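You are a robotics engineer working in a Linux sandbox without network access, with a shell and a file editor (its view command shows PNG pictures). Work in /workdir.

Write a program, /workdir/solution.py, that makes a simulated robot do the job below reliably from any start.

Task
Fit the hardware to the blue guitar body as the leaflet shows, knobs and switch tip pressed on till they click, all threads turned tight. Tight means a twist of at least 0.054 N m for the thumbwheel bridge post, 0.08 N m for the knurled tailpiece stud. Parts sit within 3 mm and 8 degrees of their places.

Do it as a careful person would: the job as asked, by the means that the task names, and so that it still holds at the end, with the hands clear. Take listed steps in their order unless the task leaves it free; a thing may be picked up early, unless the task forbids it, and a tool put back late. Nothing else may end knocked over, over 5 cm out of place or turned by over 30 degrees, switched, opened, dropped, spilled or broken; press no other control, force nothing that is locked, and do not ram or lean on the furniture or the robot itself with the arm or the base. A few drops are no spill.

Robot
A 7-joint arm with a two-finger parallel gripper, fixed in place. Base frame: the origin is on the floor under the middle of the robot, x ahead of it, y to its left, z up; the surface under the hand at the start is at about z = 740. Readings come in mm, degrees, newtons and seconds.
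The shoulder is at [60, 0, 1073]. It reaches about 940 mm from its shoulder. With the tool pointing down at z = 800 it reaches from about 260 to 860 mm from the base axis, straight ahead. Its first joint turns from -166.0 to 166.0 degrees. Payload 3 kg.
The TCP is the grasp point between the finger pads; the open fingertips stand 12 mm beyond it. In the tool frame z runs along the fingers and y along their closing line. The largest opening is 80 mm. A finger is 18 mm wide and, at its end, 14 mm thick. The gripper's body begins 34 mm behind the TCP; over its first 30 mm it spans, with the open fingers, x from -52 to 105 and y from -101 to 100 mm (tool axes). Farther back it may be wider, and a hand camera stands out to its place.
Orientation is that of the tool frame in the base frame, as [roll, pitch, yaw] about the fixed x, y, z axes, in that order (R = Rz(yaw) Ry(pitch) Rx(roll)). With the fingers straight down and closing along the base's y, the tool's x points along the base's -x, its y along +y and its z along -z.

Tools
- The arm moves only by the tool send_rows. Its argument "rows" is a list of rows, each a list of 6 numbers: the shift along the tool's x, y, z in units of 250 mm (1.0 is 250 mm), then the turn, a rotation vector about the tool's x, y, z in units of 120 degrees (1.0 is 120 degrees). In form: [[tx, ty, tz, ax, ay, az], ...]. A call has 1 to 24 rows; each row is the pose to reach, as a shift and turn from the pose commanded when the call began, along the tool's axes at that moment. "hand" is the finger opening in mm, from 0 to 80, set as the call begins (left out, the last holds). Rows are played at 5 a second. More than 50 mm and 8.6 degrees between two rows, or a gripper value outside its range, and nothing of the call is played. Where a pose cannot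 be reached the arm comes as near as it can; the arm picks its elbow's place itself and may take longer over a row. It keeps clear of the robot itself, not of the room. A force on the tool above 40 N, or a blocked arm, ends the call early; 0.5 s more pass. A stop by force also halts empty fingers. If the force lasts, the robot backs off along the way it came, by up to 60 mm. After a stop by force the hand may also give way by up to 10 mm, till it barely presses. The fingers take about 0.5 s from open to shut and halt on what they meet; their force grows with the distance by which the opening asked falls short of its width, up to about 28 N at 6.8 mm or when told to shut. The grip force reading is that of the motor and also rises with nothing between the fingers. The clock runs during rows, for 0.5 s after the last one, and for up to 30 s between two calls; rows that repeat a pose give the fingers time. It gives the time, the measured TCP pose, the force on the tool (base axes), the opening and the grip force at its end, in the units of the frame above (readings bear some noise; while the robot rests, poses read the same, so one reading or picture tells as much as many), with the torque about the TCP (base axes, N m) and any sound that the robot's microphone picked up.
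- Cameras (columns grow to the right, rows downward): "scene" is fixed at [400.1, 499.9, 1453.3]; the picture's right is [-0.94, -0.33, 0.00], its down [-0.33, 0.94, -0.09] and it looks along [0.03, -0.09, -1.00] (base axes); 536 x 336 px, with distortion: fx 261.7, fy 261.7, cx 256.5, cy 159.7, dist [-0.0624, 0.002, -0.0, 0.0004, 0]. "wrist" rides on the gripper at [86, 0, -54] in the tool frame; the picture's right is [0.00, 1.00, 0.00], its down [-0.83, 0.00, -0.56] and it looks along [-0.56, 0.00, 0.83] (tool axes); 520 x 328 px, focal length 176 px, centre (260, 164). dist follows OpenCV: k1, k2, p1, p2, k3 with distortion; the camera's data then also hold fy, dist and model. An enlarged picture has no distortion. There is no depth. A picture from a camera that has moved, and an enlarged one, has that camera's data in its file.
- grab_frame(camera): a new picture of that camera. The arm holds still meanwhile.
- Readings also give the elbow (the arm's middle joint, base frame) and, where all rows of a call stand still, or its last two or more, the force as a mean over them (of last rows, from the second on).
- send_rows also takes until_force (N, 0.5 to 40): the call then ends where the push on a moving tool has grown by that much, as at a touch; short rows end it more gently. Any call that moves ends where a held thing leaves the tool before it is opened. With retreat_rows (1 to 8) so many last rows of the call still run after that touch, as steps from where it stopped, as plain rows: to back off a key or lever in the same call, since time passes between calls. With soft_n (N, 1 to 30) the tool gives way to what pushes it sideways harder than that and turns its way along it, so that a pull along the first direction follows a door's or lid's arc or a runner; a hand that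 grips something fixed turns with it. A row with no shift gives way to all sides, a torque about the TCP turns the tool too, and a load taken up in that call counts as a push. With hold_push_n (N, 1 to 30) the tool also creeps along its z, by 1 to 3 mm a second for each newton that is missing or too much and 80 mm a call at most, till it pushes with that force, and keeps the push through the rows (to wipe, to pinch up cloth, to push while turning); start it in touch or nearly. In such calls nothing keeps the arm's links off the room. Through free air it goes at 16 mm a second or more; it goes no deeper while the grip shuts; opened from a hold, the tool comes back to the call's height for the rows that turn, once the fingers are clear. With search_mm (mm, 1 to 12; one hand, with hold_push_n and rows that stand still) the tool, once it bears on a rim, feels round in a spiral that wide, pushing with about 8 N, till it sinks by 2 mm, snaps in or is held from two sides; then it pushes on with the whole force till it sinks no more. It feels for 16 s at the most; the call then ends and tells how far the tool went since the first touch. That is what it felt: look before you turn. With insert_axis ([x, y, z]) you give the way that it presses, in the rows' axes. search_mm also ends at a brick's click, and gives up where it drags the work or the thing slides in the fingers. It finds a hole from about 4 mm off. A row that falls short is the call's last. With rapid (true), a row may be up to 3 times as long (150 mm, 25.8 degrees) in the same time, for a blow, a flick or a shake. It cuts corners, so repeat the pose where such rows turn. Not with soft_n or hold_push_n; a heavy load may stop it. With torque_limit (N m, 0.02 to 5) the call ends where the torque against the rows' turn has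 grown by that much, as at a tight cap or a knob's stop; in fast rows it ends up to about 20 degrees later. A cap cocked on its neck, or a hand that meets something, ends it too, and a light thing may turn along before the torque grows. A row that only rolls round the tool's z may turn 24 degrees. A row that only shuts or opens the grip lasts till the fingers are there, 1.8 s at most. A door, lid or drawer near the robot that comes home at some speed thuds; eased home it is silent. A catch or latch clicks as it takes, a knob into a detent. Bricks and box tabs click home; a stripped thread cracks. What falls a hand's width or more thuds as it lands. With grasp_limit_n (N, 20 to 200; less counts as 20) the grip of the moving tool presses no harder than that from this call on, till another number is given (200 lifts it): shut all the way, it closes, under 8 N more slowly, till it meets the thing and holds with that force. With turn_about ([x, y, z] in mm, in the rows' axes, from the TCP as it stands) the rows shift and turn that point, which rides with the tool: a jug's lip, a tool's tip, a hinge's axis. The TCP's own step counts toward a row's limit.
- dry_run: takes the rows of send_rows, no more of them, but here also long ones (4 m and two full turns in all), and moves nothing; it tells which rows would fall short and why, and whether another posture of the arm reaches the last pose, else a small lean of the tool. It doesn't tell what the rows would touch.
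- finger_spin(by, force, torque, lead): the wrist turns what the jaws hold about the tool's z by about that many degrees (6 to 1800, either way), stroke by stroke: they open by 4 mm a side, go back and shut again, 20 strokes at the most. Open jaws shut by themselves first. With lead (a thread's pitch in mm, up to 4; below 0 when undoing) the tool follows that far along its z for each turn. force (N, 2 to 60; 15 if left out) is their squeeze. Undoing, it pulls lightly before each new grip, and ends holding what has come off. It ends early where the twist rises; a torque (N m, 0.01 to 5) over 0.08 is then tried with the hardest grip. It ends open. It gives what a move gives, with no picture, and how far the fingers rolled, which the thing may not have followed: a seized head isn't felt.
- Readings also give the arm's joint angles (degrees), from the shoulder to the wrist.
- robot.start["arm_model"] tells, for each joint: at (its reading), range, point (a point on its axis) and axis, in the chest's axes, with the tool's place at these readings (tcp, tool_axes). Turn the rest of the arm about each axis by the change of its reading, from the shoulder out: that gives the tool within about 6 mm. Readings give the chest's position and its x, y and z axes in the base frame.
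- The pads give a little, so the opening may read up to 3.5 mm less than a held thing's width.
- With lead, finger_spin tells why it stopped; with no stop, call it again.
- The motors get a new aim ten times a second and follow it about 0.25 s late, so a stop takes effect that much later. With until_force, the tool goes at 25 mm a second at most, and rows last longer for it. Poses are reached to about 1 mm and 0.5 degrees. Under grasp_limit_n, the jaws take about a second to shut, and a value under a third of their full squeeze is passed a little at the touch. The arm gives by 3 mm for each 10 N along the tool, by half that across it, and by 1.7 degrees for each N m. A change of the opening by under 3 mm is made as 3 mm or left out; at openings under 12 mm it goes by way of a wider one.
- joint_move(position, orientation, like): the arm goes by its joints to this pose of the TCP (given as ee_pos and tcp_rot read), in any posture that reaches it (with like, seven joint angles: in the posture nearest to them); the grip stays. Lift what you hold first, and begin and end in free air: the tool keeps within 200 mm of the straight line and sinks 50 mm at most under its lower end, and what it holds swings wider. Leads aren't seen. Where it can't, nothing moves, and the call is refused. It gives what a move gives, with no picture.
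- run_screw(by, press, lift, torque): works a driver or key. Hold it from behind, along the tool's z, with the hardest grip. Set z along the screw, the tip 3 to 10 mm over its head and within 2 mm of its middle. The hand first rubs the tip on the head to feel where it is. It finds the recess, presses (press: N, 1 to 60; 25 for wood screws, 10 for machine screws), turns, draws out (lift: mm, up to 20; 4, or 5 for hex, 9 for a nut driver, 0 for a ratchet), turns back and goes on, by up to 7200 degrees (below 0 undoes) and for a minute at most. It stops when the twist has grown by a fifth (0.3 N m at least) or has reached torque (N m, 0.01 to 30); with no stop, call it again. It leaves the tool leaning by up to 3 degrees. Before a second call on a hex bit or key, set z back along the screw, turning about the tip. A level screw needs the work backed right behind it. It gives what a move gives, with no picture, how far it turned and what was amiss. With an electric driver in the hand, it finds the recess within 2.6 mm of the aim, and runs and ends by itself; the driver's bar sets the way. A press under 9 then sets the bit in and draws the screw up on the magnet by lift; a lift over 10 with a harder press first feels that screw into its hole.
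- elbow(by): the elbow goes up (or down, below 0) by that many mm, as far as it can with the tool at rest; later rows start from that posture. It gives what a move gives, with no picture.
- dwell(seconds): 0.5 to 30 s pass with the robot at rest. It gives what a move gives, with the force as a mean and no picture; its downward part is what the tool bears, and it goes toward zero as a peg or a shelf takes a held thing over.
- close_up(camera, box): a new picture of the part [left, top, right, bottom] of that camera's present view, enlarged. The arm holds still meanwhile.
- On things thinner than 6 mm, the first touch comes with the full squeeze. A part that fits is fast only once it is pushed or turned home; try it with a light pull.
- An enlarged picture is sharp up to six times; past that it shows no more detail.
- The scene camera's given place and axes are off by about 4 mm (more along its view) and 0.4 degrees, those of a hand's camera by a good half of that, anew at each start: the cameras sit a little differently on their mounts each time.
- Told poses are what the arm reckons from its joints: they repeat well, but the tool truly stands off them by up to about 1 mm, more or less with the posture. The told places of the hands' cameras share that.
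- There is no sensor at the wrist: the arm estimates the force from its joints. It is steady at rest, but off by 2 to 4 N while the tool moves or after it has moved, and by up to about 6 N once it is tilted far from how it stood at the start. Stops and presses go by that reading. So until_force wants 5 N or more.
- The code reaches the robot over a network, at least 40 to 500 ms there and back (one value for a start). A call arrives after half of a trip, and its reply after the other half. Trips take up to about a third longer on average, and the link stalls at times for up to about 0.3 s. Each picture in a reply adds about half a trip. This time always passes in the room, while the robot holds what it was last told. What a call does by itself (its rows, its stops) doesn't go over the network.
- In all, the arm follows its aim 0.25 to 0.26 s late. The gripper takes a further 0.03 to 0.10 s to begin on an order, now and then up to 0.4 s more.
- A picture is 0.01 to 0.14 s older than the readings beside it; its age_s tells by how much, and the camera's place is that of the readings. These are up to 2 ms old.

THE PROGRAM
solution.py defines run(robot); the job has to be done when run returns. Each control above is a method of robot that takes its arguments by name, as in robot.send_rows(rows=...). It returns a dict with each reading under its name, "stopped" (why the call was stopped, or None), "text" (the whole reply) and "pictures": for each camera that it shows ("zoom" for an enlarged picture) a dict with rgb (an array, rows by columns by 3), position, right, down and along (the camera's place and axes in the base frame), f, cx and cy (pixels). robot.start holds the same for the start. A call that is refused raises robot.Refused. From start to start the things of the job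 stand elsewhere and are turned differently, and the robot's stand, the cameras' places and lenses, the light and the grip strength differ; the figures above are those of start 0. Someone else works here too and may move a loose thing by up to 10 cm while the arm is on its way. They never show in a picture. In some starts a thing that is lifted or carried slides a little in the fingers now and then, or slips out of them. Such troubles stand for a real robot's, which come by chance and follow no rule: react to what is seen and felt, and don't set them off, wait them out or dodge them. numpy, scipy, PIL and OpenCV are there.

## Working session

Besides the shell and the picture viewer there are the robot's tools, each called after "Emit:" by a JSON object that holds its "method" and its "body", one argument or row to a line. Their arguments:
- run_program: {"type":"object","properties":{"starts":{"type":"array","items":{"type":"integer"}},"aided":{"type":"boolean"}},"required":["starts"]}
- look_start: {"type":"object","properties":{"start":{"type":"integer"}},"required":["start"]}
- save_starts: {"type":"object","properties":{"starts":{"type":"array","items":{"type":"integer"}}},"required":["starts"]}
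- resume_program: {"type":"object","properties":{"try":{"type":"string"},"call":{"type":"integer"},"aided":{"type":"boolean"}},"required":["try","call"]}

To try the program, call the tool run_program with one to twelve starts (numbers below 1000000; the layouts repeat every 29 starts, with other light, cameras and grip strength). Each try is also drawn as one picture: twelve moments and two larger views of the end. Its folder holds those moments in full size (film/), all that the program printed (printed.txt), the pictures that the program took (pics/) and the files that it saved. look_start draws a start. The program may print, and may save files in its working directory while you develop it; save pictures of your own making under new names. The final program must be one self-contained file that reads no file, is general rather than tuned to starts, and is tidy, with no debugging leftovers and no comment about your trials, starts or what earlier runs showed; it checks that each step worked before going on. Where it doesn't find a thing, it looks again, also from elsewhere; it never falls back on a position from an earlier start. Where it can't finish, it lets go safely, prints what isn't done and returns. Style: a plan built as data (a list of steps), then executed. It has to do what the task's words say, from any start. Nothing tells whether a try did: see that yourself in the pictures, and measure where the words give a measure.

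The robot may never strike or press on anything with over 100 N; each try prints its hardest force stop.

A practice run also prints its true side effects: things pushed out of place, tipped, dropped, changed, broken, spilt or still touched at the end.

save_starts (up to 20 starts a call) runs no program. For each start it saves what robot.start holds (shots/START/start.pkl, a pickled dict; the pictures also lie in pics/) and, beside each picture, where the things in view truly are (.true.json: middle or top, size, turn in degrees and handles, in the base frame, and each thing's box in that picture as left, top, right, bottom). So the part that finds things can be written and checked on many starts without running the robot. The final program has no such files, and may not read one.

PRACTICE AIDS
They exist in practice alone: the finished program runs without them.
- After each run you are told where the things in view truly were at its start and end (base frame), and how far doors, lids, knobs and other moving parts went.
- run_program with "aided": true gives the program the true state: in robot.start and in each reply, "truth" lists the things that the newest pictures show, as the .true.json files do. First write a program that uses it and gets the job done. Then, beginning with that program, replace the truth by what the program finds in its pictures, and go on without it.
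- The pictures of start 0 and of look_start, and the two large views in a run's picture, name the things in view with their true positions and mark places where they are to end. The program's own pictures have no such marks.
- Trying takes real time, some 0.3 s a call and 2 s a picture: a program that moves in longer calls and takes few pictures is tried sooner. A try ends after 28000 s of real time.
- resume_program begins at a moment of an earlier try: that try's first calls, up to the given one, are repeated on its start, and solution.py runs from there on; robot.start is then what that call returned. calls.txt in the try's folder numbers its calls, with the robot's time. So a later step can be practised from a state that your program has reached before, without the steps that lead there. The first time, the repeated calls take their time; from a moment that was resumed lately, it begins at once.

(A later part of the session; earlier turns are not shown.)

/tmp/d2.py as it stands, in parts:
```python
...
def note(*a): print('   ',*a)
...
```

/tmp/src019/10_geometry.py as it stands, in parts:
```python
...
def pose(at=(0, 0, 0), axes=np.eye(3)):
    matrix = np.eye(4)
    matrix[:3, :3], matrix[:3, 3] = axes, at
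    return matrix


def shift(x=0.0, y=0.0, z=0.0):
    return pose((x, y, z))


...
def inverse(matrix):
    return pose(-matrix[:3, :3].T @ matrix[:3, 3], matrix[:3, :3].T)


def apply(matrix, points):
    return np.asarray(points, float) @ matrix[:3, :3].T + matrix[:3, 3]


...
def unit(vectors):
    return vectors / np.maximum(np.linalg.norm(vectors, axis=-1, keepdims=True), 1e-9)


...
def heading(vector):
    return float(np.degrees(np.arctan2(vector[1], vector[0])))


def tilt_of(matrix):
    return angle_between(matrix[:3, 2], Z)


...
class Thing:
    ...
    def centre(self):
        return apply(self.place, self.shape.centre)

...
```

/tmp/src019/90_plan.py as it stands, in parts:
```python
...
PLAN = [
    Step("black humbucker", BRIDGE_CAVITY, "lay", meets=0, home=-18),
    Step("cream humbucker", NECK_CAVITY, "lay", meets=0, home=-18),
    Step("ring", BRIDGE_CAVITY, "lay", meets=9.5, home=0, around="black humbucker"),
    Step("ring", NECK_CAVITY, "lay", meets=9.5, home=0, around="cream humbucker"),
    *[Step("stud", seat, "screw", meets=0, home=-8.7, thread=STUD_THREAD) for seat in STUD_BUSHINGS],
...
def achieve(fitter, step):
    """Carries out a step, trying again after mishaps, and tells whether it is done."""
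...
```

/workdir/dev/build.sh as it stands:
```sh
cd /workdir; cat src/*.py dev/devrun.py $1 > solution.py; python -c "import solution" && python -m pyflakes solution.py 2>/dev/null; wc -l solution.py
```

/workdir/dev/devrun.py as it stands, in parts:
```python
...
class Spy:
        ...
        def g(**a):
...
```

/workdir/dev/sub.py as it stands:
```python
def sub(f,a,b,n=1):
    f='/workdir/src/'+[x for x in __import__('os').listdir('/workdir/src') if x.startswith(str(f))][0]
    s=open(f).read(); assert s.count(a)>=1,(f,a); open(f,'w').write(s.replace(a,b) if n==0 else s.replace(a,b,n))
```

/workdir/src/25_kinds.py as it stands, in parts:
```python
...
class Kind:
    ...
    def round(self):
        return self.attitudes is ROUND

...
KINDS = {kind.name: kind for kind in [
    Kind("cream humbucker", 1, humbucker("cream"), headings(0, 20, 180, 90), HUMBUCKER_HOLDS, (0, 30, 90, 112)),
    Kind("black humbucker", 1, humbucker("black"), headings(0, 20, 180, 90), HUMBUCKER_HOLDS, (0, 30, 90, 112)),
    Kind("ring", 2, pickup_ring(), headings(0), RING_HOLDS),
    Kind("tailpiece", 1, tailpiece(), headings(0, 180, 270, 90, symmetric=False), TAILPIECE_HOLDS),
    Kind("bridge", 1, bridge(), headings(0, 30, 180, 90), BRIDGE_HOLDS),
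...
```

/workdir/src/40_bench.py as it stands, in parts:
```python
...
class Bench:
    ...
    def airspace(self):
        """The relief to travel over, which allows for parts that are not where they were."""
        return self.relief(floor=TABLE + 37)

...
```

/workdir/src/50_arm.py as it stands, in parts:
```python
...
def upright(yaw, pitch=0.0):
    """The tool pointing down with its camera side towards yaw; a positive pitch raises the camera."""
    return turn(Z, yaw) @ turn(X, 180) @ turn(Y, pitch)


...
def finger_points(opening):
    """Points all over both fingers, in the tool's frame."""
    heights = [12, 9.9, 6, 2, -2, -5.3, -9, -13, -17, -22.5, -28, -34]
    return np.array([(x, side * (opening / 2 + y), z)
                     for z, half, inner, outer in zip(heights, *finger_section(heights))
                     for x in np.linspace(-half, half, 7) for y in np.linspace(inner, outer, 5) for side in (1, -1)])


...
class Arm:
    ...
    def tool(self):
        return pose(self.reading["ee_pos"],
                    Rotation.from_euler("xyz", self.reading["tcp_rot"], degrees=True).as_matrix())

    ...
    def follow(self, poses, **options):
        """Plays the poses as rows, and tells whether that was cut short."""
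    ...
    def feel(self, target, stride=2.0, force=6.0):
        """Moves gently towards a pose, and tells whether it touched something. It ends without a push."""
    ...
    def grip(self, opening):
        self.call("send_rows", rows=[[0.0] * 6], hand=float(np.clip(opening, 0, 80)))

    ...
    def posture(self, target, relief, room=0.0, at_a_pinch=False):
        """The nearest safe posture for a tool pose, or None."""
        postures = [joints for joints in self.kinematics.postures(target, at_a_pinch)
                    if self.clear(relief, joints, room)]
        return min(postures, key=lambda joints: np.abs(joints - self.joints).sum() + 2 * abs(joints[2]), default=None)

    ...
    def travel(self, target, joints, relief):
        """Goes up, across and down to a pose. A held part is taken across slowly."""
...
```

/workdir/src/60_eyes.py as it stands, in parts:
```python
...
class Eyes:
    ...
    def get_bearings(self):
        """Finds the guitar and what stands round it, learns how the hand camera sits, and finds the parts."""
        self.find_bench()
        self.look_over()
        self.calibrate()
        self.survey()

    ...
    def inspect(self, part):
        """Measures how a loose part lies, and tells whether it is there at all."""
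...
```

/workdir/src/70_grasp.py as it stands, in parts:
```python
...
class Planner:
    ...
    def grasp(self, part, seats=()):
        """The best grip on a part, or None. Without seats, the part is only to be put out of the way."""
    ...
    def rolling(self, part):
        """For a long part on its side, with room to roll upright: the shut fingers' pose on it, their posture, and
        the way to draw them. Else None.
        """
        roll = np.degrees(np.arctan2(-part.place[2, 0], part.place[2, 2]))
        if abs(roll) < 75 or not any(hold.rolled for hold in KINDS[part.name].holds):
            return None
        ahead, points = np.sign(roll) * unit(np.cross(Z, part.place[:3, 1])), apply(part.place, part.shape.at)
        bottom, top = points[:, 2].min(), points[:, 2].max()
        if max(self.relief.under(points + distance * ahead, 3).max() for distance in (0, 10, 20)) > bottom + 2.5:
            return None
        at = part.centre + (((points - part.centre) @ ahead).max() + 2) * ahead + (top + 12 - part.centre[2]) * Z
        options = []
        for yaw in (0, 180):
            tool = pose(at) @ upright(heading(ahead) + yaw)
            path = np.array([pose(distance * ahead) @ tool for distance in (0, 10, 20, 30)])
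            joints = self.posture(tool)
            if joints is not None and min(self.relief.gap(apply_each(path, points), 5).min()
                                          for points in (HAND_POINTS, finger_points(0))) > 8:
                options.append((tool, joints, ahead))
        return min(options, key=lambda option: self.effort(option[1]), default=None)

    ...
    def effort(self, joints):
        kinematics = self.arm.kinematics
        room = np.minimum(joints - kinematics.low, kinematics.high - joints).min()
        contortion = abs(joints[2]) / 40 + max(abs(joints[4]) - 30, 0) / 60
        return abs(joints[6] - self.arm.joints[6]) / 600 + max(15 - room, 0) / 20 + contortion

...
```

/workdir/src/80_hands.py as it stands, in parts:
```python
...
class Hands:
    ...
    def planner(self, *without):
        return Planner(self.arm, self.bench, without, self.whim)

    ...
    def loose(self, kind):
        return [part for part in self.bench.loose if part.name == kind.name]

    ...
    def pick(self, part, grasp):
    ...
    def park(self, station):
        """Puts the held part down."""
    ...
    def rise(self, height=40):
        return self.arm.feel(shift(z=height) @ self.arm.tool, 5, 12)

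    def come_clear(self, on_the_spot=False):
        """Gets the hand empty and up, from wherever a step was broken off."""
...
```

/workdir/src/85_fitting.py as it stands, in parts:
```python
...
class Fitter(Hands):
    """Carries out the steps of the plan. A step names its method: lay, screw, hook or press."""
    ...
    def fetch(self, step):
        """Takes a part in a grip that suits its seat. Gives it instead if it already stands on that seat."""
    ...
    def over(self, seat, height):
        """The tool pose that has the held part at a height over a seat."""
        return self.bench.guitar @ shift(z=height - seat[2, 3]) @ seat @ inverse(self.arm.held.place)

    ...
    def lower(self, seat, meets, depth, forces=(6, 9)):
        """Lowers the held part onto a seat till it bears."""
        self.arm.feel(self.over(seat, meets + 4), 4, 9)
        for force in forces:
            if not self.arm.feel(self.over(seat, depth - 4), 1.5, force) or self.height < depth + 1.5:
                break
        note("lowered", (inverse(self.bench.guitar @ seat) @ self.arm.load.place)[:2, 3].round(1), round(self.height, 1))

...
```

```bash
cd /workdir && for s in 24 23; do grep -v 'found\|measured\|camera' runs/024_start$s/notes.txt | cut -c1-170 | head -60; echo; done; grep -n -B3 -A2 'force on the tool' runs/024_start23/mycalls.txt | cut -c1-230
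```

```text
#87 p22 t147 inspect bridge ([434.8 639.2 747.2] 87 [0.52 0.53 0.77])
#94 p24 t159 inspect bridge ([435.3 638.9 747.5] 89 [0.53 0.47 0.68])
#94 p24 t159 pick bridge 89 w 9 (-4.5 40 4.5) 23 cost 1.5 tool [-0 -0.02 -1] held [-0 -1 -0] [40 4.5 7.5] park 90
#99 p25 t168 glance [-0 -0.1 0] 275 396
#109 p26 t183 grip [-0.1 -0.1 0] [0.1 -0.3 0.1] (0.68 0.68)
#120 p28 t196 inspect bridge ([412.6 486.4 791.8] 89 [0.16 0.6 0.5])
#127 p30 t206 inspect bridge ([412.8 486.5 791.6] 89 [0.15 0.56 0.44])
#127 p30 t206 roll bridge [-1 0.01 0.02]
#131 p30 t218 touch 0.2
#142 p32 t233 inspect bridge ([418 508.1 791.4] 91 [0.19 0.62 0.57])
#148 p34 t240 inspect bridge ([418.1 507.9 791.6] 89 [0.21 0.59 0.54])
#148 p34 t240 roll bridge [-1 -0 0.01]
#152 p34 t252 touch 0.5
#162 p36 t266 inspect bridge ([422.2 522.2 790.7] 0 [0.3 0.48 0.74])
#170 p38 t278 inspect bridge ([422 522 790.6] 0 [0.35 0.48 0.79])
#170 p38 t278 pick bridge 0 w 14 (0 0 6.5) 28 cost 0 tool [-0 -0 -1] held [0 0 -1] [0 -0 16] park None
#175 p39 t285 glance [-0.1 -0 -0] 385 634
#179 p39 t293 FETCHED bridge
#181 p40 t294 grip [-0.5 -0.1 0] [0 -0.1 -0.1] (0.66 0.65)
#186 p41 t301 grip [-0.1 0 0] [-0 -0 0] (0.61 0.61)
#198 p43 t315 inspect washer ([661.5 88.6 758.5] 0 [0.69 0.82 1.72])
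#198 p43 t315 pick washer 0 w 33.8 (0 0 0.8) 47.8 cost 0 tool [-0 0 -1] held [0 0 -1] [0 -0 10.5] park 0
#203 p44 t322 glance [0.1 0.3 0] 164 180
#213 p45 t336 grip [0.8 -0.1 0.3] [0.2 0.2 -0] (0.85 0.85)
#217 p45 t342 PARKED [762 -57 740]
#217 p45 t342 STEP 14 washer rss 337
#224 p47 t348 inspect washer ([762.7 -57 742] 0 [0.8 0.76 1.8])
#224 p47 t348 pick washer 0 w 33.8 (0 0 0.8) 47.8 cost 4.5 tool [0 -0 -1] held [0 0 -1] [-0 -0 11.6] park None
#230 p48 t355 glance [-0 0.2 0] 181 195
#243 p50 t373 grip [-0.7 0 -3.2] [0.1 -0.9 0] (0.06 0.52)
#245 p51 t374 register [0.52 -0.16 0.14] 203 292
#248 p51 t381 lowered [0 -0.3] 5.8
#258 p53 t390 grip [0 0.1 -0] [0.1 0.9 -0] (0.53 0.54)
#260 p54 t392 register [-0.03 0.14 -0.07] 170 269
#263 p54 t398 lowered [0.6 -0.3] 5.7
#264 p54 t405 searched 3.4
#273 p56 t414 register [-0.09 -0.23 0.28] 99 228
#273 p56 t414 confirm washer [0.3 -0.5 0.8] [0.6 0.9 0] 285 366
#273 p56 t414 washer True
#275 p57 t415 END cpu 85 rss 337

#89 p22 t135 inspect tailpiece ([683.5 316.2 750.1] 34 [0.73 0.55 1.16])
#89 p22 t135 pick tailpiece 34 w 17.7 (0 20 5) 31.7 cost 0.9 tool [0 0.07 -1] held [0 0 -1] [-20 0 11.4] park 0
#94 p23 t143 glance [0.1 -0 -0] 237 437
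#104 p24 t157 grip [0.1 -0.1 0.1] [-0 -1 0] (0.23 0.24)
#115 p26 t170 inspect tailpiece ([766.8 158.4 745.9] 0 [0.72 0.59 1.38])
#115 p26 t170 pick tailpiece 0 w 17.7 (0 0 5) 31.7 cost 0 tool [-0 0 -1] held [0 0 -1] [0 -0 14.5] park None
#121 p27 t177 glance [0.6 -0 -0] 235 435
#125 p27 t184 FETCHED tailpiece
#127 p28 t186 grip [-0 -0 0.2] [0 0.3 -0.1] (0.54 0.54)
#133 p29 t192 grip [-0.1 0 0.1] [-0 0 -0.1] (0.54 0.54)
#146 p31 t211 inspect washer ([430.5 -405.5 758] 0 [0.68 0.79 1.66])
#146 p31 t211 pick washer 0 w 33.8 (0 0 0.8) 47.8 cost 0 tool [-0 -0 -1] held [0 0 -1] [0 -0 10.5] park 0
#151 p32 t218 glance [0 0.1 0] 161 179
#161 p33 t235 grip [1 -0 0.4] [0.1 0.8 -0] (0.78 0.8)
#165 p33 t241 PARKED [414 -563 740]
#165 p33 t241 STEP 14 washer rss 309
#172 p35 t248 inspect washer ([415.9 -562.1 741.4] 0 [0.8 0.67 1.62])
#172 p35 t248 pick washer 0 w 33.8 (0 0 0.8) 47.8 cost 4.5 tool [-0 -0 -1] held [0 0 -1] [0 -0 11.6] park None
#177 p36 t253 glance [-0.6 -0.1 -0] 182 195
#190 p38 t272 grip [0.7 -0 -2.3] [-0 12.2 -0] (0.07 0.22)
#192 p39 t273 register [0.32 -0.16 -0.22] 250 388
#195 p39 t280 lowered [-0 -0] 3.3
#204 p41 t289 register [0.15 -0.22 0.26] 243 444
#204 p41 t289 confirm washer [-2.4 1.6 4] [-0.9 -10.1 -0] 240 385
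#210 p43 t296 register [-0.25 0.06 -0.32] 216 393
#210 p43 t296 confirm washer [-2.5 1.8 1] [-1.4 -0.1 0] 132 358
#217 p45 t306 register [0.12 -0.03 0.44] 64 226
#217 p45 t306 confirm washer [-2.4 1.5 3.8] [-0.1 -10.3 0] 243 379
#217 p45 t306 at carry_out < _carry2
#217 p45 t306 PRINT Trouble: the washer does not sit as it should.
#226 p47 t317 STEP 14 washer rss 309
#233 p49 t323 inspect washer ([639.2 -237.7 788.9] 13 [0.69 0.8 1.66])
#233 p49 t323 pick washer 13 w 33.8 (0 0 0.8) 47.8 cost 0.2 tool [0.22 0 -0.98] held [0 0 -1] [-0.1 -0 11] park None
#238 p50 t329 glance [0.1 -0.1 -0] 177 195
#250 p52 t344 grip [-0.3 0 -1.4] [0.2 1.3 -0] (0.43 0.72)
#252 p53 t345 register [-0.11 -0.16 -0.24] 237 403
#255 p53 t351 lowered [0.3 0.1] 3.9
#264 p55 t360 register [0.75 -0.34 0.51] 314 516
#264 p55 t360 confirm washer [-0.3 0.5 0.7] [0.9 0.8 -0] 277 369
#264 p55 t360 washer True
#266 p56 t362 END cpu 57 rss 309

103-#103 t156.9 cpu0.0 dwell {'seconds': 0.5} [785.6, 165.9, 776.4] [180.0, 0.0, 15.2] F[-1.1, -0.4, -1.3] w20.5 q[12, 58, 1, 73, -1, 49, -182]  
104-#104 t156.9 cpu0.0 close_up {} [785.6, 165.9, 776.4] [180.0, 0.0, 15.2] F[-1.1, -0.4, -1.3] w20.5 q[12, 58, 1, 73, -1, 49, -182]  
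105-#105 t158.1 cpu0.1 send_rows {'rows': 2} [787.4, 167.0, 759.8] [180.0, -0.1, 15.2] F[-2.1, -0.5, -1.6] w20.5 q[12, 60, 1, 71, -1, 49, -182]  
106:#106 t160.1 cpu0.0 send_rows {'rows': 10, 'until_force': 6.0} [786.5, 166.8, 755.6] [-180.0, 0.1, 15.2] F[-1.6, -0.9, 0.2] w20.5 q[12, 61, 1, 71, -1, 48, -182]  stopped in row 7: the force on the tool changed by as much as was
107-#107 t161.3 cpu0.0 send_rows {'rows': 1, 'hand': 23.7} [786.6, 166.7, 755.6] [-180.0, 0.1, 15.2] F[-1.6, -0.9, 0.3] w23.4 q[12, 61, 1, 71, -1, 48, -182]  
108-#108 t163.5 cpu0.0 send_rows {'rows': 8, 'until_force': 12} [786.0, 167.2, 794.7] [-180.0, 0.1, 15.2] F[-0.3, -1.7, -2.1] w23.4 q[12, 56, 2, 73, -2, 51, -182]  
--
132-#132 t191.7 cpu0.0 dwell {'seconds': 0.5} [766.8, 160.8, 779.8] [-179.9, 0.2, 15.1] F[-0.6, 0.2, -0.3] w17.6 q[12, 54, 1, 80, 0, 46, -182]  
133-#133 t191.7 cpu0.0 close_up {} [766.8, 160.8, 779.8] [-179.9, 0.2, 15.1] F[-0.6, 0.2, -0.3] w17.6 q[12, 54, 1, 80, 0, 46, -182]  
134-#134 t192.9 cpu0.1 send_rows {'rows': 2} [766.9, 160.9, 763.2] [-179.9, 0.2, 14.6] F[-2.2, -1.2, -0.4] w17.6 q[12, 56, 1, 79, -1, 45, -182]  
135:#135 t195.4 cpu0.0 send_rows {'rows': 9, 'until_force': 6.0} [766.7, 161.4, 754.5] [179.7, 0.2, 15.1] F[-1.6, -0.7, 0.5] w17.6 q[12, 57, 1, 79, -1, 45, -182]  stopped in row 9: the force on the tool changed by as much as was a
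136-#136 t196.3 cpu0.0 send_rows {'rows': 1, 'hand': 23.7} [766.2, 160.8, 754.3] [179.8, 0.2, 15.1] F[-1.5, -0.1, -0.1] w23.4 q[12, 57, 1, 79, -1, 45, -182]  
137-#137 t198.5 cpu0.0 send_rows {'rows': 8, 'until_force': 12} [766.5, 161.3, 794.2] [179.7, 0.2, 15.1] F[-0.6, -0.2, 0.4] w23.4 q[12, 52, 1, 81, -2, 47, -181]  
--
160-#160 t234.6 cpu0.0 dwell {'seconds': 0.5} [414.2, -563.2, 774.4] [-179.8, -0.1, -149.9] F[-1.8, -1.0, 0.1] w32.4 q[-57, 45, 0, 99, 0, 37, -88]  
161-#161 t234.6 cpu0.0 close_up {} [414.2, -563.2, 774.4] [-179.8, -0.1, -149.9] F[-1.8, -1.0, 0.1] w32.4 q[-57, 45, 0, 99, 0, 37, -88]  
162-#162 t235.7 cpu0.0 send_rows {'rows': 2} [414.3, -562.8, 758.0] [179.9, 0.7, -150.3] F[-1.0, -0.8, 0.8] w32.4 q[-58, 47, 0, 98, 1, 36, -89]  
163:#163 t237.6 cpu0.0 send_rows {'rows': 9, 'until_force': 6.0} [415.4, -562.3, 752.7] [179.9, 0.7, -150.2] F[-1.1, -1.2, 1.0] w32.4 q[-58, 48, 0, 97, 1, 35, -88]  stopped in row 7: the force on the tool changed by as much as was
164-#164 t238.9 cpu0.0 send_rows {'rows': 1, 'hand': 39.8} [415.4, -562.3, 752.7] [179.9, 0.7, -150.3] F[-1.0, -0.7, 0.3] w39.2 q[-58, 48, 0, 97, 1, 35, -88]  
165-#165 t241.1 cpu0.0 send_rows {'rows': 8, 'until_force': 12} [415.5, -562.2, 793.0] [179.9, 0.7, -150.3] F[-1.2, -2.4, -0.3] w39.2 q[-58, 43, 0, 99, 1, 38, -88]  
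--
176-#176 t252.9 cpu0.0 dwell {'seconds': 0.5} [416.5, -561.5, 797.1] [180.0, -0.1, -153.5] F[0.2, -1.7, 0.4] w47.2 q[-57, 42, -1, 99, 1, 39, -85]  
177-#177 t252.9 cpu0.0 close_up {} [416.5, -561.5, 797.1] [180.0, -0.1, -153.5] F[0.2, -1.7, 0.4] w47.2 q[-57, 42, -1, 99, 1, 39, -85]  
178-#178 t253.8 cpu0.0 send_rows {'rows': 1} [415.0, -562.4, 783.7] [180.0, 0.0, -153.4] F[-0.4, -0.2, 0.4] w47.2 q[-57, 44, -1, 99, 1, 38, -85]  
179:#179 t257.6 cpu0.0 send_rows {'rows': 14, 'until_force': 6} [415.6, -562.5, 752.5] [-180.0, 0.0, -153.5] F[-1.7, -0.7, 1.4] w47.2 q[-57, 48, -1, 97, 1, 35, -85]  stopped in row 14: the force on the tool changed by as much as w
180-#180 t259.1 cpu0.0 send_rows {'rows': 1, 'hand': 0.0} [415.7, -562.4, 752.5] [-180.0, 0.0, -153.0] F[-0.6, -2.0, 0.2] w30.6 q[-57, 48, -1, 97, 1, 35, -85]  
181-#181 t261.3 cpu0.0 send_rows {'rows': 8, 'until_force': 14} [415.2, -562.4, 782.9] [-180.0, 0.0, -153.0] F[-2.1, 0.2, -0.9] w30.6 q[-57, 44, -1, 99, 1, 37, -85]  
--
191-#191 t272.9 cpu0.0 dwell {'seconds': 0.5} [637.7, -239.8, 827.7] [-180.0, 0.0, -119.2] F[-0.6, -0.3, 1.0] w30.2 q[-23, 33, 0, 110, 0, 37, -83]  
192-#192 t272.9 cpu0.0 close_up {} [637.7, -239.8, 827.7] [-180.0, 0.0, -119.2] F[-0.6, -0.3, 1.0] w30.2 q[-23, 33, 0, 110, 0, 37, -83]  
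193-#193 t274.3 cpu0.1 send_rows {'rows': 3, 'until_force': 9} [638.3, -239.8, 817.7] [-180.0, 0.0, -119.2] F[-1.2, -0.3, 1.9] w30.2 q[-23, 34, 0, 110, 0, 36, -83]  
194:#194 t278.4 cpu0.0 send_rows {'rows': 18, 'until_force': 6} [638.8, -240.2, 799.0] [-179.8, -0.3, -118.9] F[-1.6, 0.5, 0.7] w30.2 q[-23, 37, 0, 109, -1, 34, -83]  stopped in row 18: the force on the tool changed by as much as 
195:#195 t279.9 cpu0.0 send_rows {'rows': 5, 'until_force': 9} [637.9, -240.0, 799.0] [179.9, 0.0, -118.9] F[-1.2, -0.3, 0.7] w30.2 q[-23, 37, 0, 109, 0, 34, -83]  stopped in row 5: the force on the tool changed by as much as was 
196-#196 t280.9 cpu0.0 send_rows {'rows': 1, 'hand': 39.8} [637.9, -240.1, 798.9] [179.9, 0.0, -118.9] F[-1.0, -0.7, -0.5] w40.3 q[-23, 37, 0, 109, 0, 34, -83]  
197-#197 t283.1 cpu0.0 send_rows {'rows': 8, 'until_force': 12} [638.0, -240.5, 839.0] [179.9, 0.0, -118.9] F[-1.0, 1.0, -1.1] w40.3 q[-23, 32, 0, 110, 0, 38, -83]  
--
251-#251 t345.1 cpu0.0 dwell {'seconds': 0.5} [637.4, -240.2, 826.5] [179.7, 0.1, -133.9] F[-2.5, 0.8, 0.8] w30.6 q[-23, 33, 0, 110, 0, 37, -69]  
252-#252 t345.1 cpu0.0 close_up {} [637.4, -240.2, 826.5] [179.7, 0.1, -133.9] F[-2.5, 0.8, 0.8] w30.6 q[-23, 33, 0, 110, 0, 37, -69]  
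253-#253 t346.5 cpu0.1 send_rows {'rows': 3, 'until_force': 9} [637.2, -240.7, 814.1] [180.0, 1.0, -133.9] F[-2.5, 0.6, 2.2] w30.6 q[-24, 34, 1, 110, 1, 35, -70]  
254:#254 t350.1 cpu0.0 send_rows {'rows': 17, 'until_force': 6} [637.2, -240.7, 798.1] [-180.0, 1.3, -134.3] F[-1.8, 1.6, 1.8] w30.6 q[-24, 36, 1, 110, 1, 33, -69]  stopped in row 15: the force on the tool changed by as much as wa
255:#255 t351.4 cpu0.0 send_rows {'rows': 7, 'until_force': 9} [637.0, -240.9, 796.5] [-180.0, 1.3, -134.3] F[-1.5, 0.2, 1.0] w30.6 q[-24, 37, 1, 110, 1, 33, -69]  stopped in row 4: the force on the tool passed its limit at 40 N (
256-#256 t352.3 cpu0.0 send_rows {'rows': 1, 'hand': 39.8} [637.0, -240.9, 796.5] [-180.0, 1.3, -134.3] F[-1.2, 0.4, 0.8] w39.6 q[-24, 37, 1, 110, 1, 33, -69]  
257-#257 t354.5 cpu0.0 send_rows {'rows': 8, 'until_force': 12} [636.2, -240.8, 836.0] [-180.0, 1.3, -134.3] F[-0.3, 0.1, -1.8] w39.6 q[-24, 32, 1, 111, 1, 37, -69]  
```

```bash
cd /workdir && cat > /tmp/e5.py <<'EOF'
exec(open('/workdir/dev/sub.py').read())
sub(85,'''        """Lowers the held part onto a seat till it bears."""
        self.arm.feel(self.over(seat, meets + 4), 4, 9)
        for force in forces:
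            if not self.arm.feel(self.over(seat, depth - 4), 1.5, force) or self.height < depth + 1.5:
                break
''','''        """Lowers the held part onto a seat till it bears, or the fingertips do."""
        arm = self.arm
        arm.feel(self.over(seat, meets + 4), 4, 9)
        for force in forces:
            touched = arm.feel(self.over(seat, depth - 4), 1.5, force)
            tips = apply(inverse(self.bench.guitar) @ arm.tool, finger_points(12))[:, 2].min()
            if not touched or self.height < depth + 1.5 or tips < 1.5:
                break
''')
sub(70,'''@ ahead).max() + 2) * ahead''','''@ ahead).max() + 4) * ahead''')
EOF
python /tmp/e5.py; cat > dev/exp7.py <<'EOF'


def _roll(p): return np.degrees(np.arctan2(-p.place[2,0],p.place[2,2]))
def _drag(F,p,sign,back,mode):
    arm=F.arm; ahead=sign*unit(np.cross(Z,p.place[:3,1])); pts=apply(p.place,p.shape.at); top=pts[:,2].max()
    up=pts[pts[:,2]>top-(1.5 if abs(_roll(p))<110 else 7.5)]
    at=p.centre+(((up-p.centre)@ahead).max()+6.2-back)*ahead+(top+12-p.centre[2])*Z
    P=F.planner(p); o=[(t,P.posture(t)) for t in (pose(at)@upright(heading(ahead)+y) for y in (0,180))]; tool,q=min([x for x in o if x[1] is not None],key=lambda x:P.effort(x[1]))
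    arm.travel(shift(z=30)@tool,q,F.bench.airspace()); arm.grip(0); arm.feel(shift(z=-9)@tool,2); z=arm.tool[2,3]-tool[2,3]
    if mode=='push': arm.follow([pose(d*ahead)@arm.tool for d in np.linspace(0,22,24)],hold_push_n=5)
    else: arm.follow([pose(d*ahead-(2+min(mode*d,6))*Z)@arm.tool for d in np.linspace(0,22,16)])
    z2=arm.tool[2,3]-tool[2,3]; before=_roll(p); c=p.centre.copy(); p.place=pose(12*ahead)@p.place; F.rise(); arm.grip(80)
    ok=F.eyes.inspect(p); note('TRIAL',round(before),sign,back,mode,'z',round(z,1),round(z2,1),'->',round(_roll(p)),'moved',round((p.centre-c)@ahead),ok)
def _run(robot):
    F=Fitter(robot); F.eyes.get_bearings(); arm,b=F.arm,F.bench
    for s in PLAN[:4]: achieve(F,s)
    p=[p for p in b.loose if p.name in('bridge','tailpiece') and tilt_of(p.place)>65][0]; name=p.name
    F.eyes.inspect(p); g=F.planner(p).grasp(p); F.pick(p,g); F.park(g.parking); p=F.loose(KINDS[name])[0]; F.eyes.inspect(p); home=p.centre.copy()
    V=itertools.cycle([(2,'push'),(4,'push'),(7,'push'),(2,0.6),(4,0.4),(7,0.3),(10,'push')])
    for k in range(16):
        r=_roll(p); toward=np.sign((home-p.centre)@np.cross(Z,p.place[:3,1])) or 1
        if abs(r)<60: break
        if abs(r)<110: _drag(F,p,-np.sign(r),2.2,0.1)
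        else: _drag(F,p,np.sign(r) if abs(r)<170 else toward,*next(V))
        if np.linalg.norm(p.centre-home)>45: note('wandered'); break
    F.fetch([s for s in PLAN if s.part==name][0]); note('FETCHED'); F.come_clear()
EOF
sh dev/build.sh dev/exp7.py
```

```text
2660 solution.py
```

Emit:
{"method": "run_program", "body": {
  "starts": [24,26]
}}

```text
start 24: the program ran to its end; ended at 1314 s after 794 calls; force stops 1, the hardest at 40 N; side effects: none; picture: runs/025_start24/film.png
truly, at the start (base frame, mm): blue guitar body middle [533.0, 376.0, 771.0], turned -46.0 degrees; cream humbucker middle [712.0, 169.0, 763.0], turned -43.0 degrees; pickup ring middle [790.0, 226.0, 752.0], turned -45.0 degrees; black humbucker middle [735.0, 38.0, 763.0], turned -152.0 degrees; pickup ring middle [876.0, 182.0, 753.0], turned -14.0 degrees; guitar bridge middle [435.0, 638.0, 747.0], turned 145.0 degrees; gold tailpiece middle [290.0, 614.0, 761.0], turned 165.0 degrees; switch washer middle [661.0, 88.0, 758.0], turned -45.0 degrees; thumbwheel bridge post middle [319.0, 529.0, 752.0], turned -130.0 degrees; knurled tailpiece stud middle [260.0, 510.0, 761.0], turned 28.0 degrees; thumbwheel bridge post middle [392.0, 676.0, 761.0], turned -163.0 degrees; knurled tailpiece stud middle [164.0, 601.0, 761.0], turned 144.0 degrees; gold volume knob middle [215.0, 556.0, 756.0], turned 83.0 degrees; black tone knob middle [126.0, 562.0, 751.0], turned 156.0 degrees; gold volume knob middle [212.0, 619.0, 756.0], turned 132.0 degrees; black tone knob middle [292.0, 740.0, 753.0], turned -142.0 degrees
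truly, at the end (base frame, mm): blue guitar body middle [533.0, 376.0, 771.0], turned -46.0 degrees; cream humbucker middle [597.0, 312.0, 780.0], turned -46.0 degrees; pickup ring middle [532.0, 381.0, 787.0], turned -46.0 degrees; black humbucker middle [532.0, 382.0, 780.0], turned -46.0 degrees; pickup ring middle [597.0, 313.0, 787.0], turned 134.0 degrees; guitar bridge middle [747.0, 124.0, 755.0], turned 15.0 degrees; gold tailpiece middle [290.0, 614.0, 761.0], turned 165.0 degrees; switch washer middle [661.0, 88.0, 758.0], turned -45.0 degrees; thumbwheel bridge post middle [319.0, 529.0, 752.0], turned -130.0 degrees; knurled tailpiece stud middle [260.0, 510.0, 761.0], turned 28.0 degrees; thumbwheel bridge post middle [392.0, 676.0, 761.0], turned -163.0 degrees; knurled tailpiece stud middle [164.0, 601.0, 761.0], turned 144.0 degrees; gold volume knob middle [215.0, 556.0, 756.0], turned 83.0 degrees; black tone knob middle [126.0, 562.0, 751.0], turned 156.0 degrees; gold volume knob middle [212.0, 619.0, 756.0], turned 132.0 degrees; black tone knob middle [292.0, 740.0, 753.0], turned -142.0 degrees
Traceback (most recent call last):
  File "solution.py", line 2631, in run
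    try: _run(s)
         ~~~~^^^
  File "solution.py", line 2660, in _run
    F.fetch([s for s in PLAN if s.part==name][0]); note('FETCHED'); F.come_clear()
    ~~~~~~~^^^^^^^^^^^^^^^^^^^^^^^^^^^^^^^^^^^^^^
  File "solution.py", line 2272, in fetch
    raise Trouble(f"the {step.part} could not be got into a good grip")
<run_path>.Trouble: the bridge could not be got into a good grip

start 26: the program ran to its end; ended at 1241 s after 733 calls; force stops 0; side effects: none; picture: runs/025_start26/film.png
truly, at the start (base frame, mm): blue guitar body middle [530.0, 352.0, 771.0], turned -45.0 degrees; cream humbucker middle [709.0, 144.0, 763.0], turned -45.0 degrees; pickup ring middle [790.0, 226.0, 752.0], turned -45.0 degrees; black humbucker middle [759.0, 93.0, 763.0], turned -45.0 degrees; pickup ring middle [844.0, 145.0, 752.0], turned -164.0 degrees; guitar bridge middle [424.0, 684.0, 755.0], turned -20.0 degrees; gold tailpiece middle [358.0, 776.0, 749.0], turned -144.0 degrees; switch washer middle [661.0, 88.0, 758.0], turned -45.0 degrees; thumbwheel bridge post middle [208.0, 671.0, 748.0], turned -135.0 degrees; knurled tailpiece stud middle [238.0, 450.0, 752.0], turned 73.0 degrees; thumbwheel bridge post middle [338.0, 617.0, 761.0], turned 94.0 degrees; knurled tailpiece stud middle [213.0, 475.0, 752.0], turned -58.0 degrees; gold volume knob middle [170.0, 626.0, 751.0], turned 60.0 degrees; black tone knob middle [307.0, 761.0, 752.0], turned -151.0 degrees; gold volume knob middle [157.0, 576.0, 756.0], turned 129.0 degrees; black tone knob middle [253.0, 488.0, 756.0], turned 140.0 degrees
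truly, at the end (base frame, mm): blue guitar body middle [530.0, 352.0, 771.0], turned -45.0 degrees; cream humbucker middle [595.0, 291.0, 780.0], turned 135.0 degrees; pickup ring middle [594.0, 291.0, 787.0], turned -45.0 degrees; black humbucker middle [528.0, 359.0, 780.0], turned -45.0 degrees; pickup ring middle [528.0, 360.0, 787.0], turned 135.0 degrees; guitar bridge middle [424.0, 684.0, 755.0], turned -20.0 degrees; gold tailpiece middle [754.0, 146.0, 755.0], turned 133.0 degrees; switch washer middle [663.0, 89.0, 758.0], turned -45.0 degrees; thumbwheel bridge post middle [208.0, 671.0, 748.0], turned -135.0 degrees; knurled tailpiece stud middle [238.0, 450.0, 752.0], turned 73.0 degrees; thumbwheel bridge post middle [338.0, 617.0, 761.0], turned 94.0 degrees; knurled tailpiece stud middle [213.0, 475.0, 752.0], turned -58.0 degrees; gold volume knob middle [170.0, 626.0, 751.0], turned 60.0 degrees; black tone knob middle [307.0, 761.0, 752.0], turned -151.0 degrees; gold volume knob middle [157.0, 576.0, 756.0], turned 129.0 degrees; black tone knob middle [253.0, 488.0, 756.0], turned 140.0 degrees
Trouble: the cream humbucker slipped out of the fingers.
The cream humbucker is not where it was.
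Traceback (most recent call last):
  File "solution.py", line 2631, in run
    try: _run(s)
         ~~~~^^^
  File "solution.py", line 2660, in _run
    F.fetch([s for s in PLAN if s.part==name][0]); note('FETCHED'); F.come_clear()
    ~~~~~~~^^^^^^^^^^^^^^^^^^^^^^^^^^^^^^^^^^^^^^
  File "solution.py", line 2272, in fetch
    raise Trouble(f"the {step.part} could not be got into a good grip")
<run_path>.Trouble: the tailpiece could not be got into a good grip
```

```bash
cd /workdir && for s in 24 26; do grep 'TRIAL\|pick \|roll \|touch\|FETCH\|wander\|PRINT\|CRASH\|Error' runs/025_start$s/notes.txt | cut -c1-170 | head -40; echo; done
```

```text
#89 p22 t149 pick black humbucker 0 w 37.5 (0 0 24) 51.5 cost 0 tool [-0 0 -1] held [0 0 -1] [0 -0 31.5] park None
#127 p30 t201 pick cream humbucker 0 w 37.5 (0 0 24) 51.5 cost 0 tool [-0 0 -1] held [0 0 -1] [0 -0 31.5] park None
#167 p38 t257 pick ring 0 w 49 (0 0 4) 63 cost 0 tool [-0 -0 -1] held [0 0 -1] [0 -0 13.8] park None
#207 p46 t310 pick ring 0 w 49 (0 24 4) 63 cost 2 tool [0.38 0 -0.92] held [0.38 0 -0.92] [20.2 -0 23.7] park None
#252 p54 t370 pick bridge 89 w 9 (-4.5 40 4.5) 23 cost 1.6 tool [0.01 -0.01 -1] held [-0 -1 -0] [40 4.5 7.5] park 90
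#306 p64 t458 TRIAL 90 -1 2.2 0.1 z -0.3 -4.6 -> -151 moved 7 True
#328 p68 t500 TRIAL -151 -1 2 push z -4.3 -14.2 -> -151 moved 0 True
#350 p72 t539 TRIAL -151 -1 4 push z -2.5 -13.7 -> -151 moved 0 True
#372 p76 t578 TRIAL -151 -1 7 push z -1.3 -13.6 -> -151 moved 0 True
#393 p80 t615 TRIAL -151 -1 2 0.6 z -4.1 -12.1 -> -151 moved -1 True
#414 p84 t651 TRIAL -151 -1 4 0.4 z -2.8 -11.1 -> -151 moved -1 True
#435 p88 t687 TRIAL -151 -1 7 0.3 z -1.1 -10 -> -151 moved 0 True
#457 p92 t725 TRIAL -151 -1 10 push z 0.7 -13.8 -> -151 moved 0 True
#479 p96 t764 TRIAL -151 -1 2 push z -4.1 -14.2 -> -151 moved -1 True
#500 p100 t802 TRIAL -151 -1 4 push z -2.7 -13.6 -> -151 moved -1 True
#521 p104 t842 TRIAL -151 -1 7 push z -0.9 -13.7 -> -151 moved 0 True
#542 p108 t879 TRIAL -151 -1 2 0.6 z -4.4 -12.4 -> -151 moved 0 True
#563 p112 t919 TRIAL -151 -1 4 0.4 z -2.4 -11.2 -> -151 moved -1 True
#584 p116 t958 TRIAL -151 -1 7 0.3 z -1.3 -9.9 -> -151 moved 0 True
#605 p120 t995 TRIAL -151 -1 10 push z 0.4 -13.4 -> -151 moved 0 True
#626 p124 t1032 TRIAL -151 -1 2 push z -3.9 -13.2 -> -151 moved -1 True
#640 p128 t1051 roll bridge [0.48 -0 -0.87]
#644 p128 t1064 touch -3.2
#661 p132 t1086 roll bridge [0.48 -0 -0.88]
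#665 p132 t1098 touch -3.2
#682 p136 t1121 roll bridge [0.49 -0 -0.87]
#686 p136 t1133 touch -3.3
#703 p140 t1155 roll bridge [0.49 -0 -0.87]
#707 p140 t1168 touch -3.1
#724 p144 t1193 roll bridge [0.49 0 -0.87]
#728 p144 t1205 touch -2.9
#745 p148 t1227 roll bridge [0.48 0 -0.88]
#749 p148 t1239 touch -2.8
#766 p152 t1261 roll bridge [0.49 0 -0.87]
#770 p152 t1273 touch -3.3
#787 p156 t1295 roll bridge [0.48 -0 -0.88]
#791 p156 t1307 touch -3.3
#794 p156 t1314 CRASH Traceback (most recent call last):
    F.fetch([s for s in PLAN if s.part==name][0]); note('FETCHED'); F.come_clear()

#84 p22 t141 pick black humbucker 0 w 37.5 (0 0 24) 51.5 cost 0 tool [0 -0 -1] held [0 0 -1] [0 -0 31.5] park None
#123 p30 t193 pick cream humbucker 0 w 37.5 (0 0 24) 51.5 cost 0 tool [-0 -0 -1] held [0 0 -1] [0 -0 31.5] park None
#134 p31 t211 PRINT Trouble: the cream humbucker slipped out of the fingers.
#134 p31 t211 PRINT The cream humbucker is not where it was.
#173 p40 t281 pick cream humbucker 90 w 69.5 (0 0 24) 80 cost 0 tool [-0.25 -0.01 -0.97] held [0.97 0 -0.26] [-23.2 -0 13.7] park 30
#203 p44 t329 pick cream humbucker 0 w 37.5 (0 0 24) 51.5 cost 0 tool [-0 0 -1] held [0 0 -1] [0 -0 31.5] park None
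#241 p52 t379 pick ring 0 w 49 (0 0 4) 63 cost 0 tool [0 0 -1] held [0 0 -1] [0 -0 13.8] park None
#281 p60 t433 pick ring 0 w 49 (0 0 4) 58 cost 0.9 tool [-0 0 -1] held [0 0 -1] [0 -0 13.8] park None
#322 p68 t485 pick tailpiece 90 w 12 (-2 20 6) 26 cost 1.3 tool [-0.25 -0.16 -0.96] held [-0 -1 -0] [20.6 6 4.6] park 90
#365 p74 t559 TRIAL 90 -1 2.2 0.1 z -0 -4.8 -> 178 moved 12 True
#382 p76 t589 TRIAL 178 1 2 push z -0.6 -12.7 -> 178 moved 1 True
#397 p78 t621 TRIAL 178 1 4 push z -0.4 -9.9 -> 179 moved 2 True
#412 p80 t648 TRIAL 179 1 7 push z -0.7 -0.5 -> 178 moved 11 True
#426 p82 t674 TRIAL 178 -1 2 0.6 z -0.4 -8.9 -> -90 moved 8 True
#441 p84 t701 TRIAL -90 1 2.2 0.1 z 0.2 -3.5 -> 178 moved 14 True
#456 p86 t729 TRIAL 178 -1 4 0.4 z -0.9 -9.4 -> -90 moved 9 True
#472 p88 t760 TRIAL -90 1 2.2 0.1 z 0.2 -4.2 -> -177 moved 13 True
#486 p90 t787 TRIAL -177 -1 7 0.3 z -1 -9.1 -> -90 moved 12 True
#502 p92 t815 TRIAL -90 1 2.2 0.1 z 0.2 -3.9 -> -177 moved 13 True
#524 p96 t858 TRIAL -177 -1 10 push z -1 -9.6 -> -178 moved 2 True
#540 p98 t894 TRIAL -178 -1 2 push z -0.6 -12.7 -> -177 moved 0 True
#557 p100 t924 TRIAL -177 -1 4 push z -1 -13.2 -> -177 moved 1 True
#572 p102 t957 TRIAL -177 -1 7 push z -0.5 -11.7 -> -177 moved 1 True
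#588 p104 t984 TRIAL -177 -1 2 0.6 z -0.6 -8.9 -> -90 moved 8 True
#604 p106 t1015 TRIAL -90 1 2.2 0.1 z -0.1 -4.5 -> 178 moved 13 True
#611 p108 t1022 roll tailpiece [-0.03 0 -1]
#616 p108 t1034 touch -0.4
#627 p110 t1049 roll tailpiece [-0.03 -0 -1]
#632 p110 t1061 touch -0.6
#644 p112 t1081 roll tailpiece [-0.03 -0 -1]
#648 p112 t1092 touch -0.4
#658 p114 t1106 roll tailpiece [-0.03 -0 -1]
#662 p114 t1117 touch -0.6
#679 p118 t1138 roll tailpiece [-0.03 -0 -1]
#683 p118 t1151 touch -0.4
#694 p120 t1166 roll tailpiece [-0.03 -0 -1]
#699 p120 t1177 touch -0.5
#711 p122 t1197 roll tailpiece [-0.03 0 -1]
#715 p122 t1208 touch -0.5
#726 p124 t1223 roll tailpiece [-0.03 -0 -1]
```

```bash
cd /workdir && ls src dev && wc -l src/*.py && cat dev/final.sh dev/build.sh
```

```text
dev:
ba.py
base0.py
build.sh
collect.py
collect2.py
devrun.py
exp1.py
exp2.py
exp3.py
exp4.py
exp5.py
exp6.py
exp7.py
expbase.py
final.sh
find.sh
furn.pkl
lib.py
loc.sh
near.py
pio.py
see.py
stops.sh
sub.py
sum.sh
t_find.py
t_furn.py
t_grasp.py
t_leaf.py
t_loc.py
t_locrep.py
t_mat.py
t_plan.py
t_show.py
train0.py
train1.pkl
train1.py
train2.py
truth.py

src:
10_geometry.py
20_models.py
25_kinds.py
30_vision.py
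35_colour.py
40_bench.py
50_arm.py
60_eyes.py
70_grasp.py
80_hands.py
85_fitting.py
90_plan.py
   236 src/10_geometry.py
   144 src/20_models.py
   107 src/25_kinds.py
   233 src/30_vision.py
   173 src/35_colour.py
   241 src/40_bench.py
   340 src/50_arm.py
   271 src/60_eyes.py
   247 src/70_grasp.py
   162 src/80_hands.py
   355 src/85_fitting.py
    74 src/90_plan.py
  2583 total
cd /workdir; cat src/*.py | grep -v '^\s*note(' > solution.py; python -c "import solution" && wc -l solution.py; awk 'length>120{print NR": "$0}' solution.py; grep -n 'note(\|note ' solution.py
cd /workdir; cat src/*.py dev/devrun.py $1 > solution.py; python -c "import solution" && python -m pyflakes solution.py 2>/dev/null; wc -l solution.py
```

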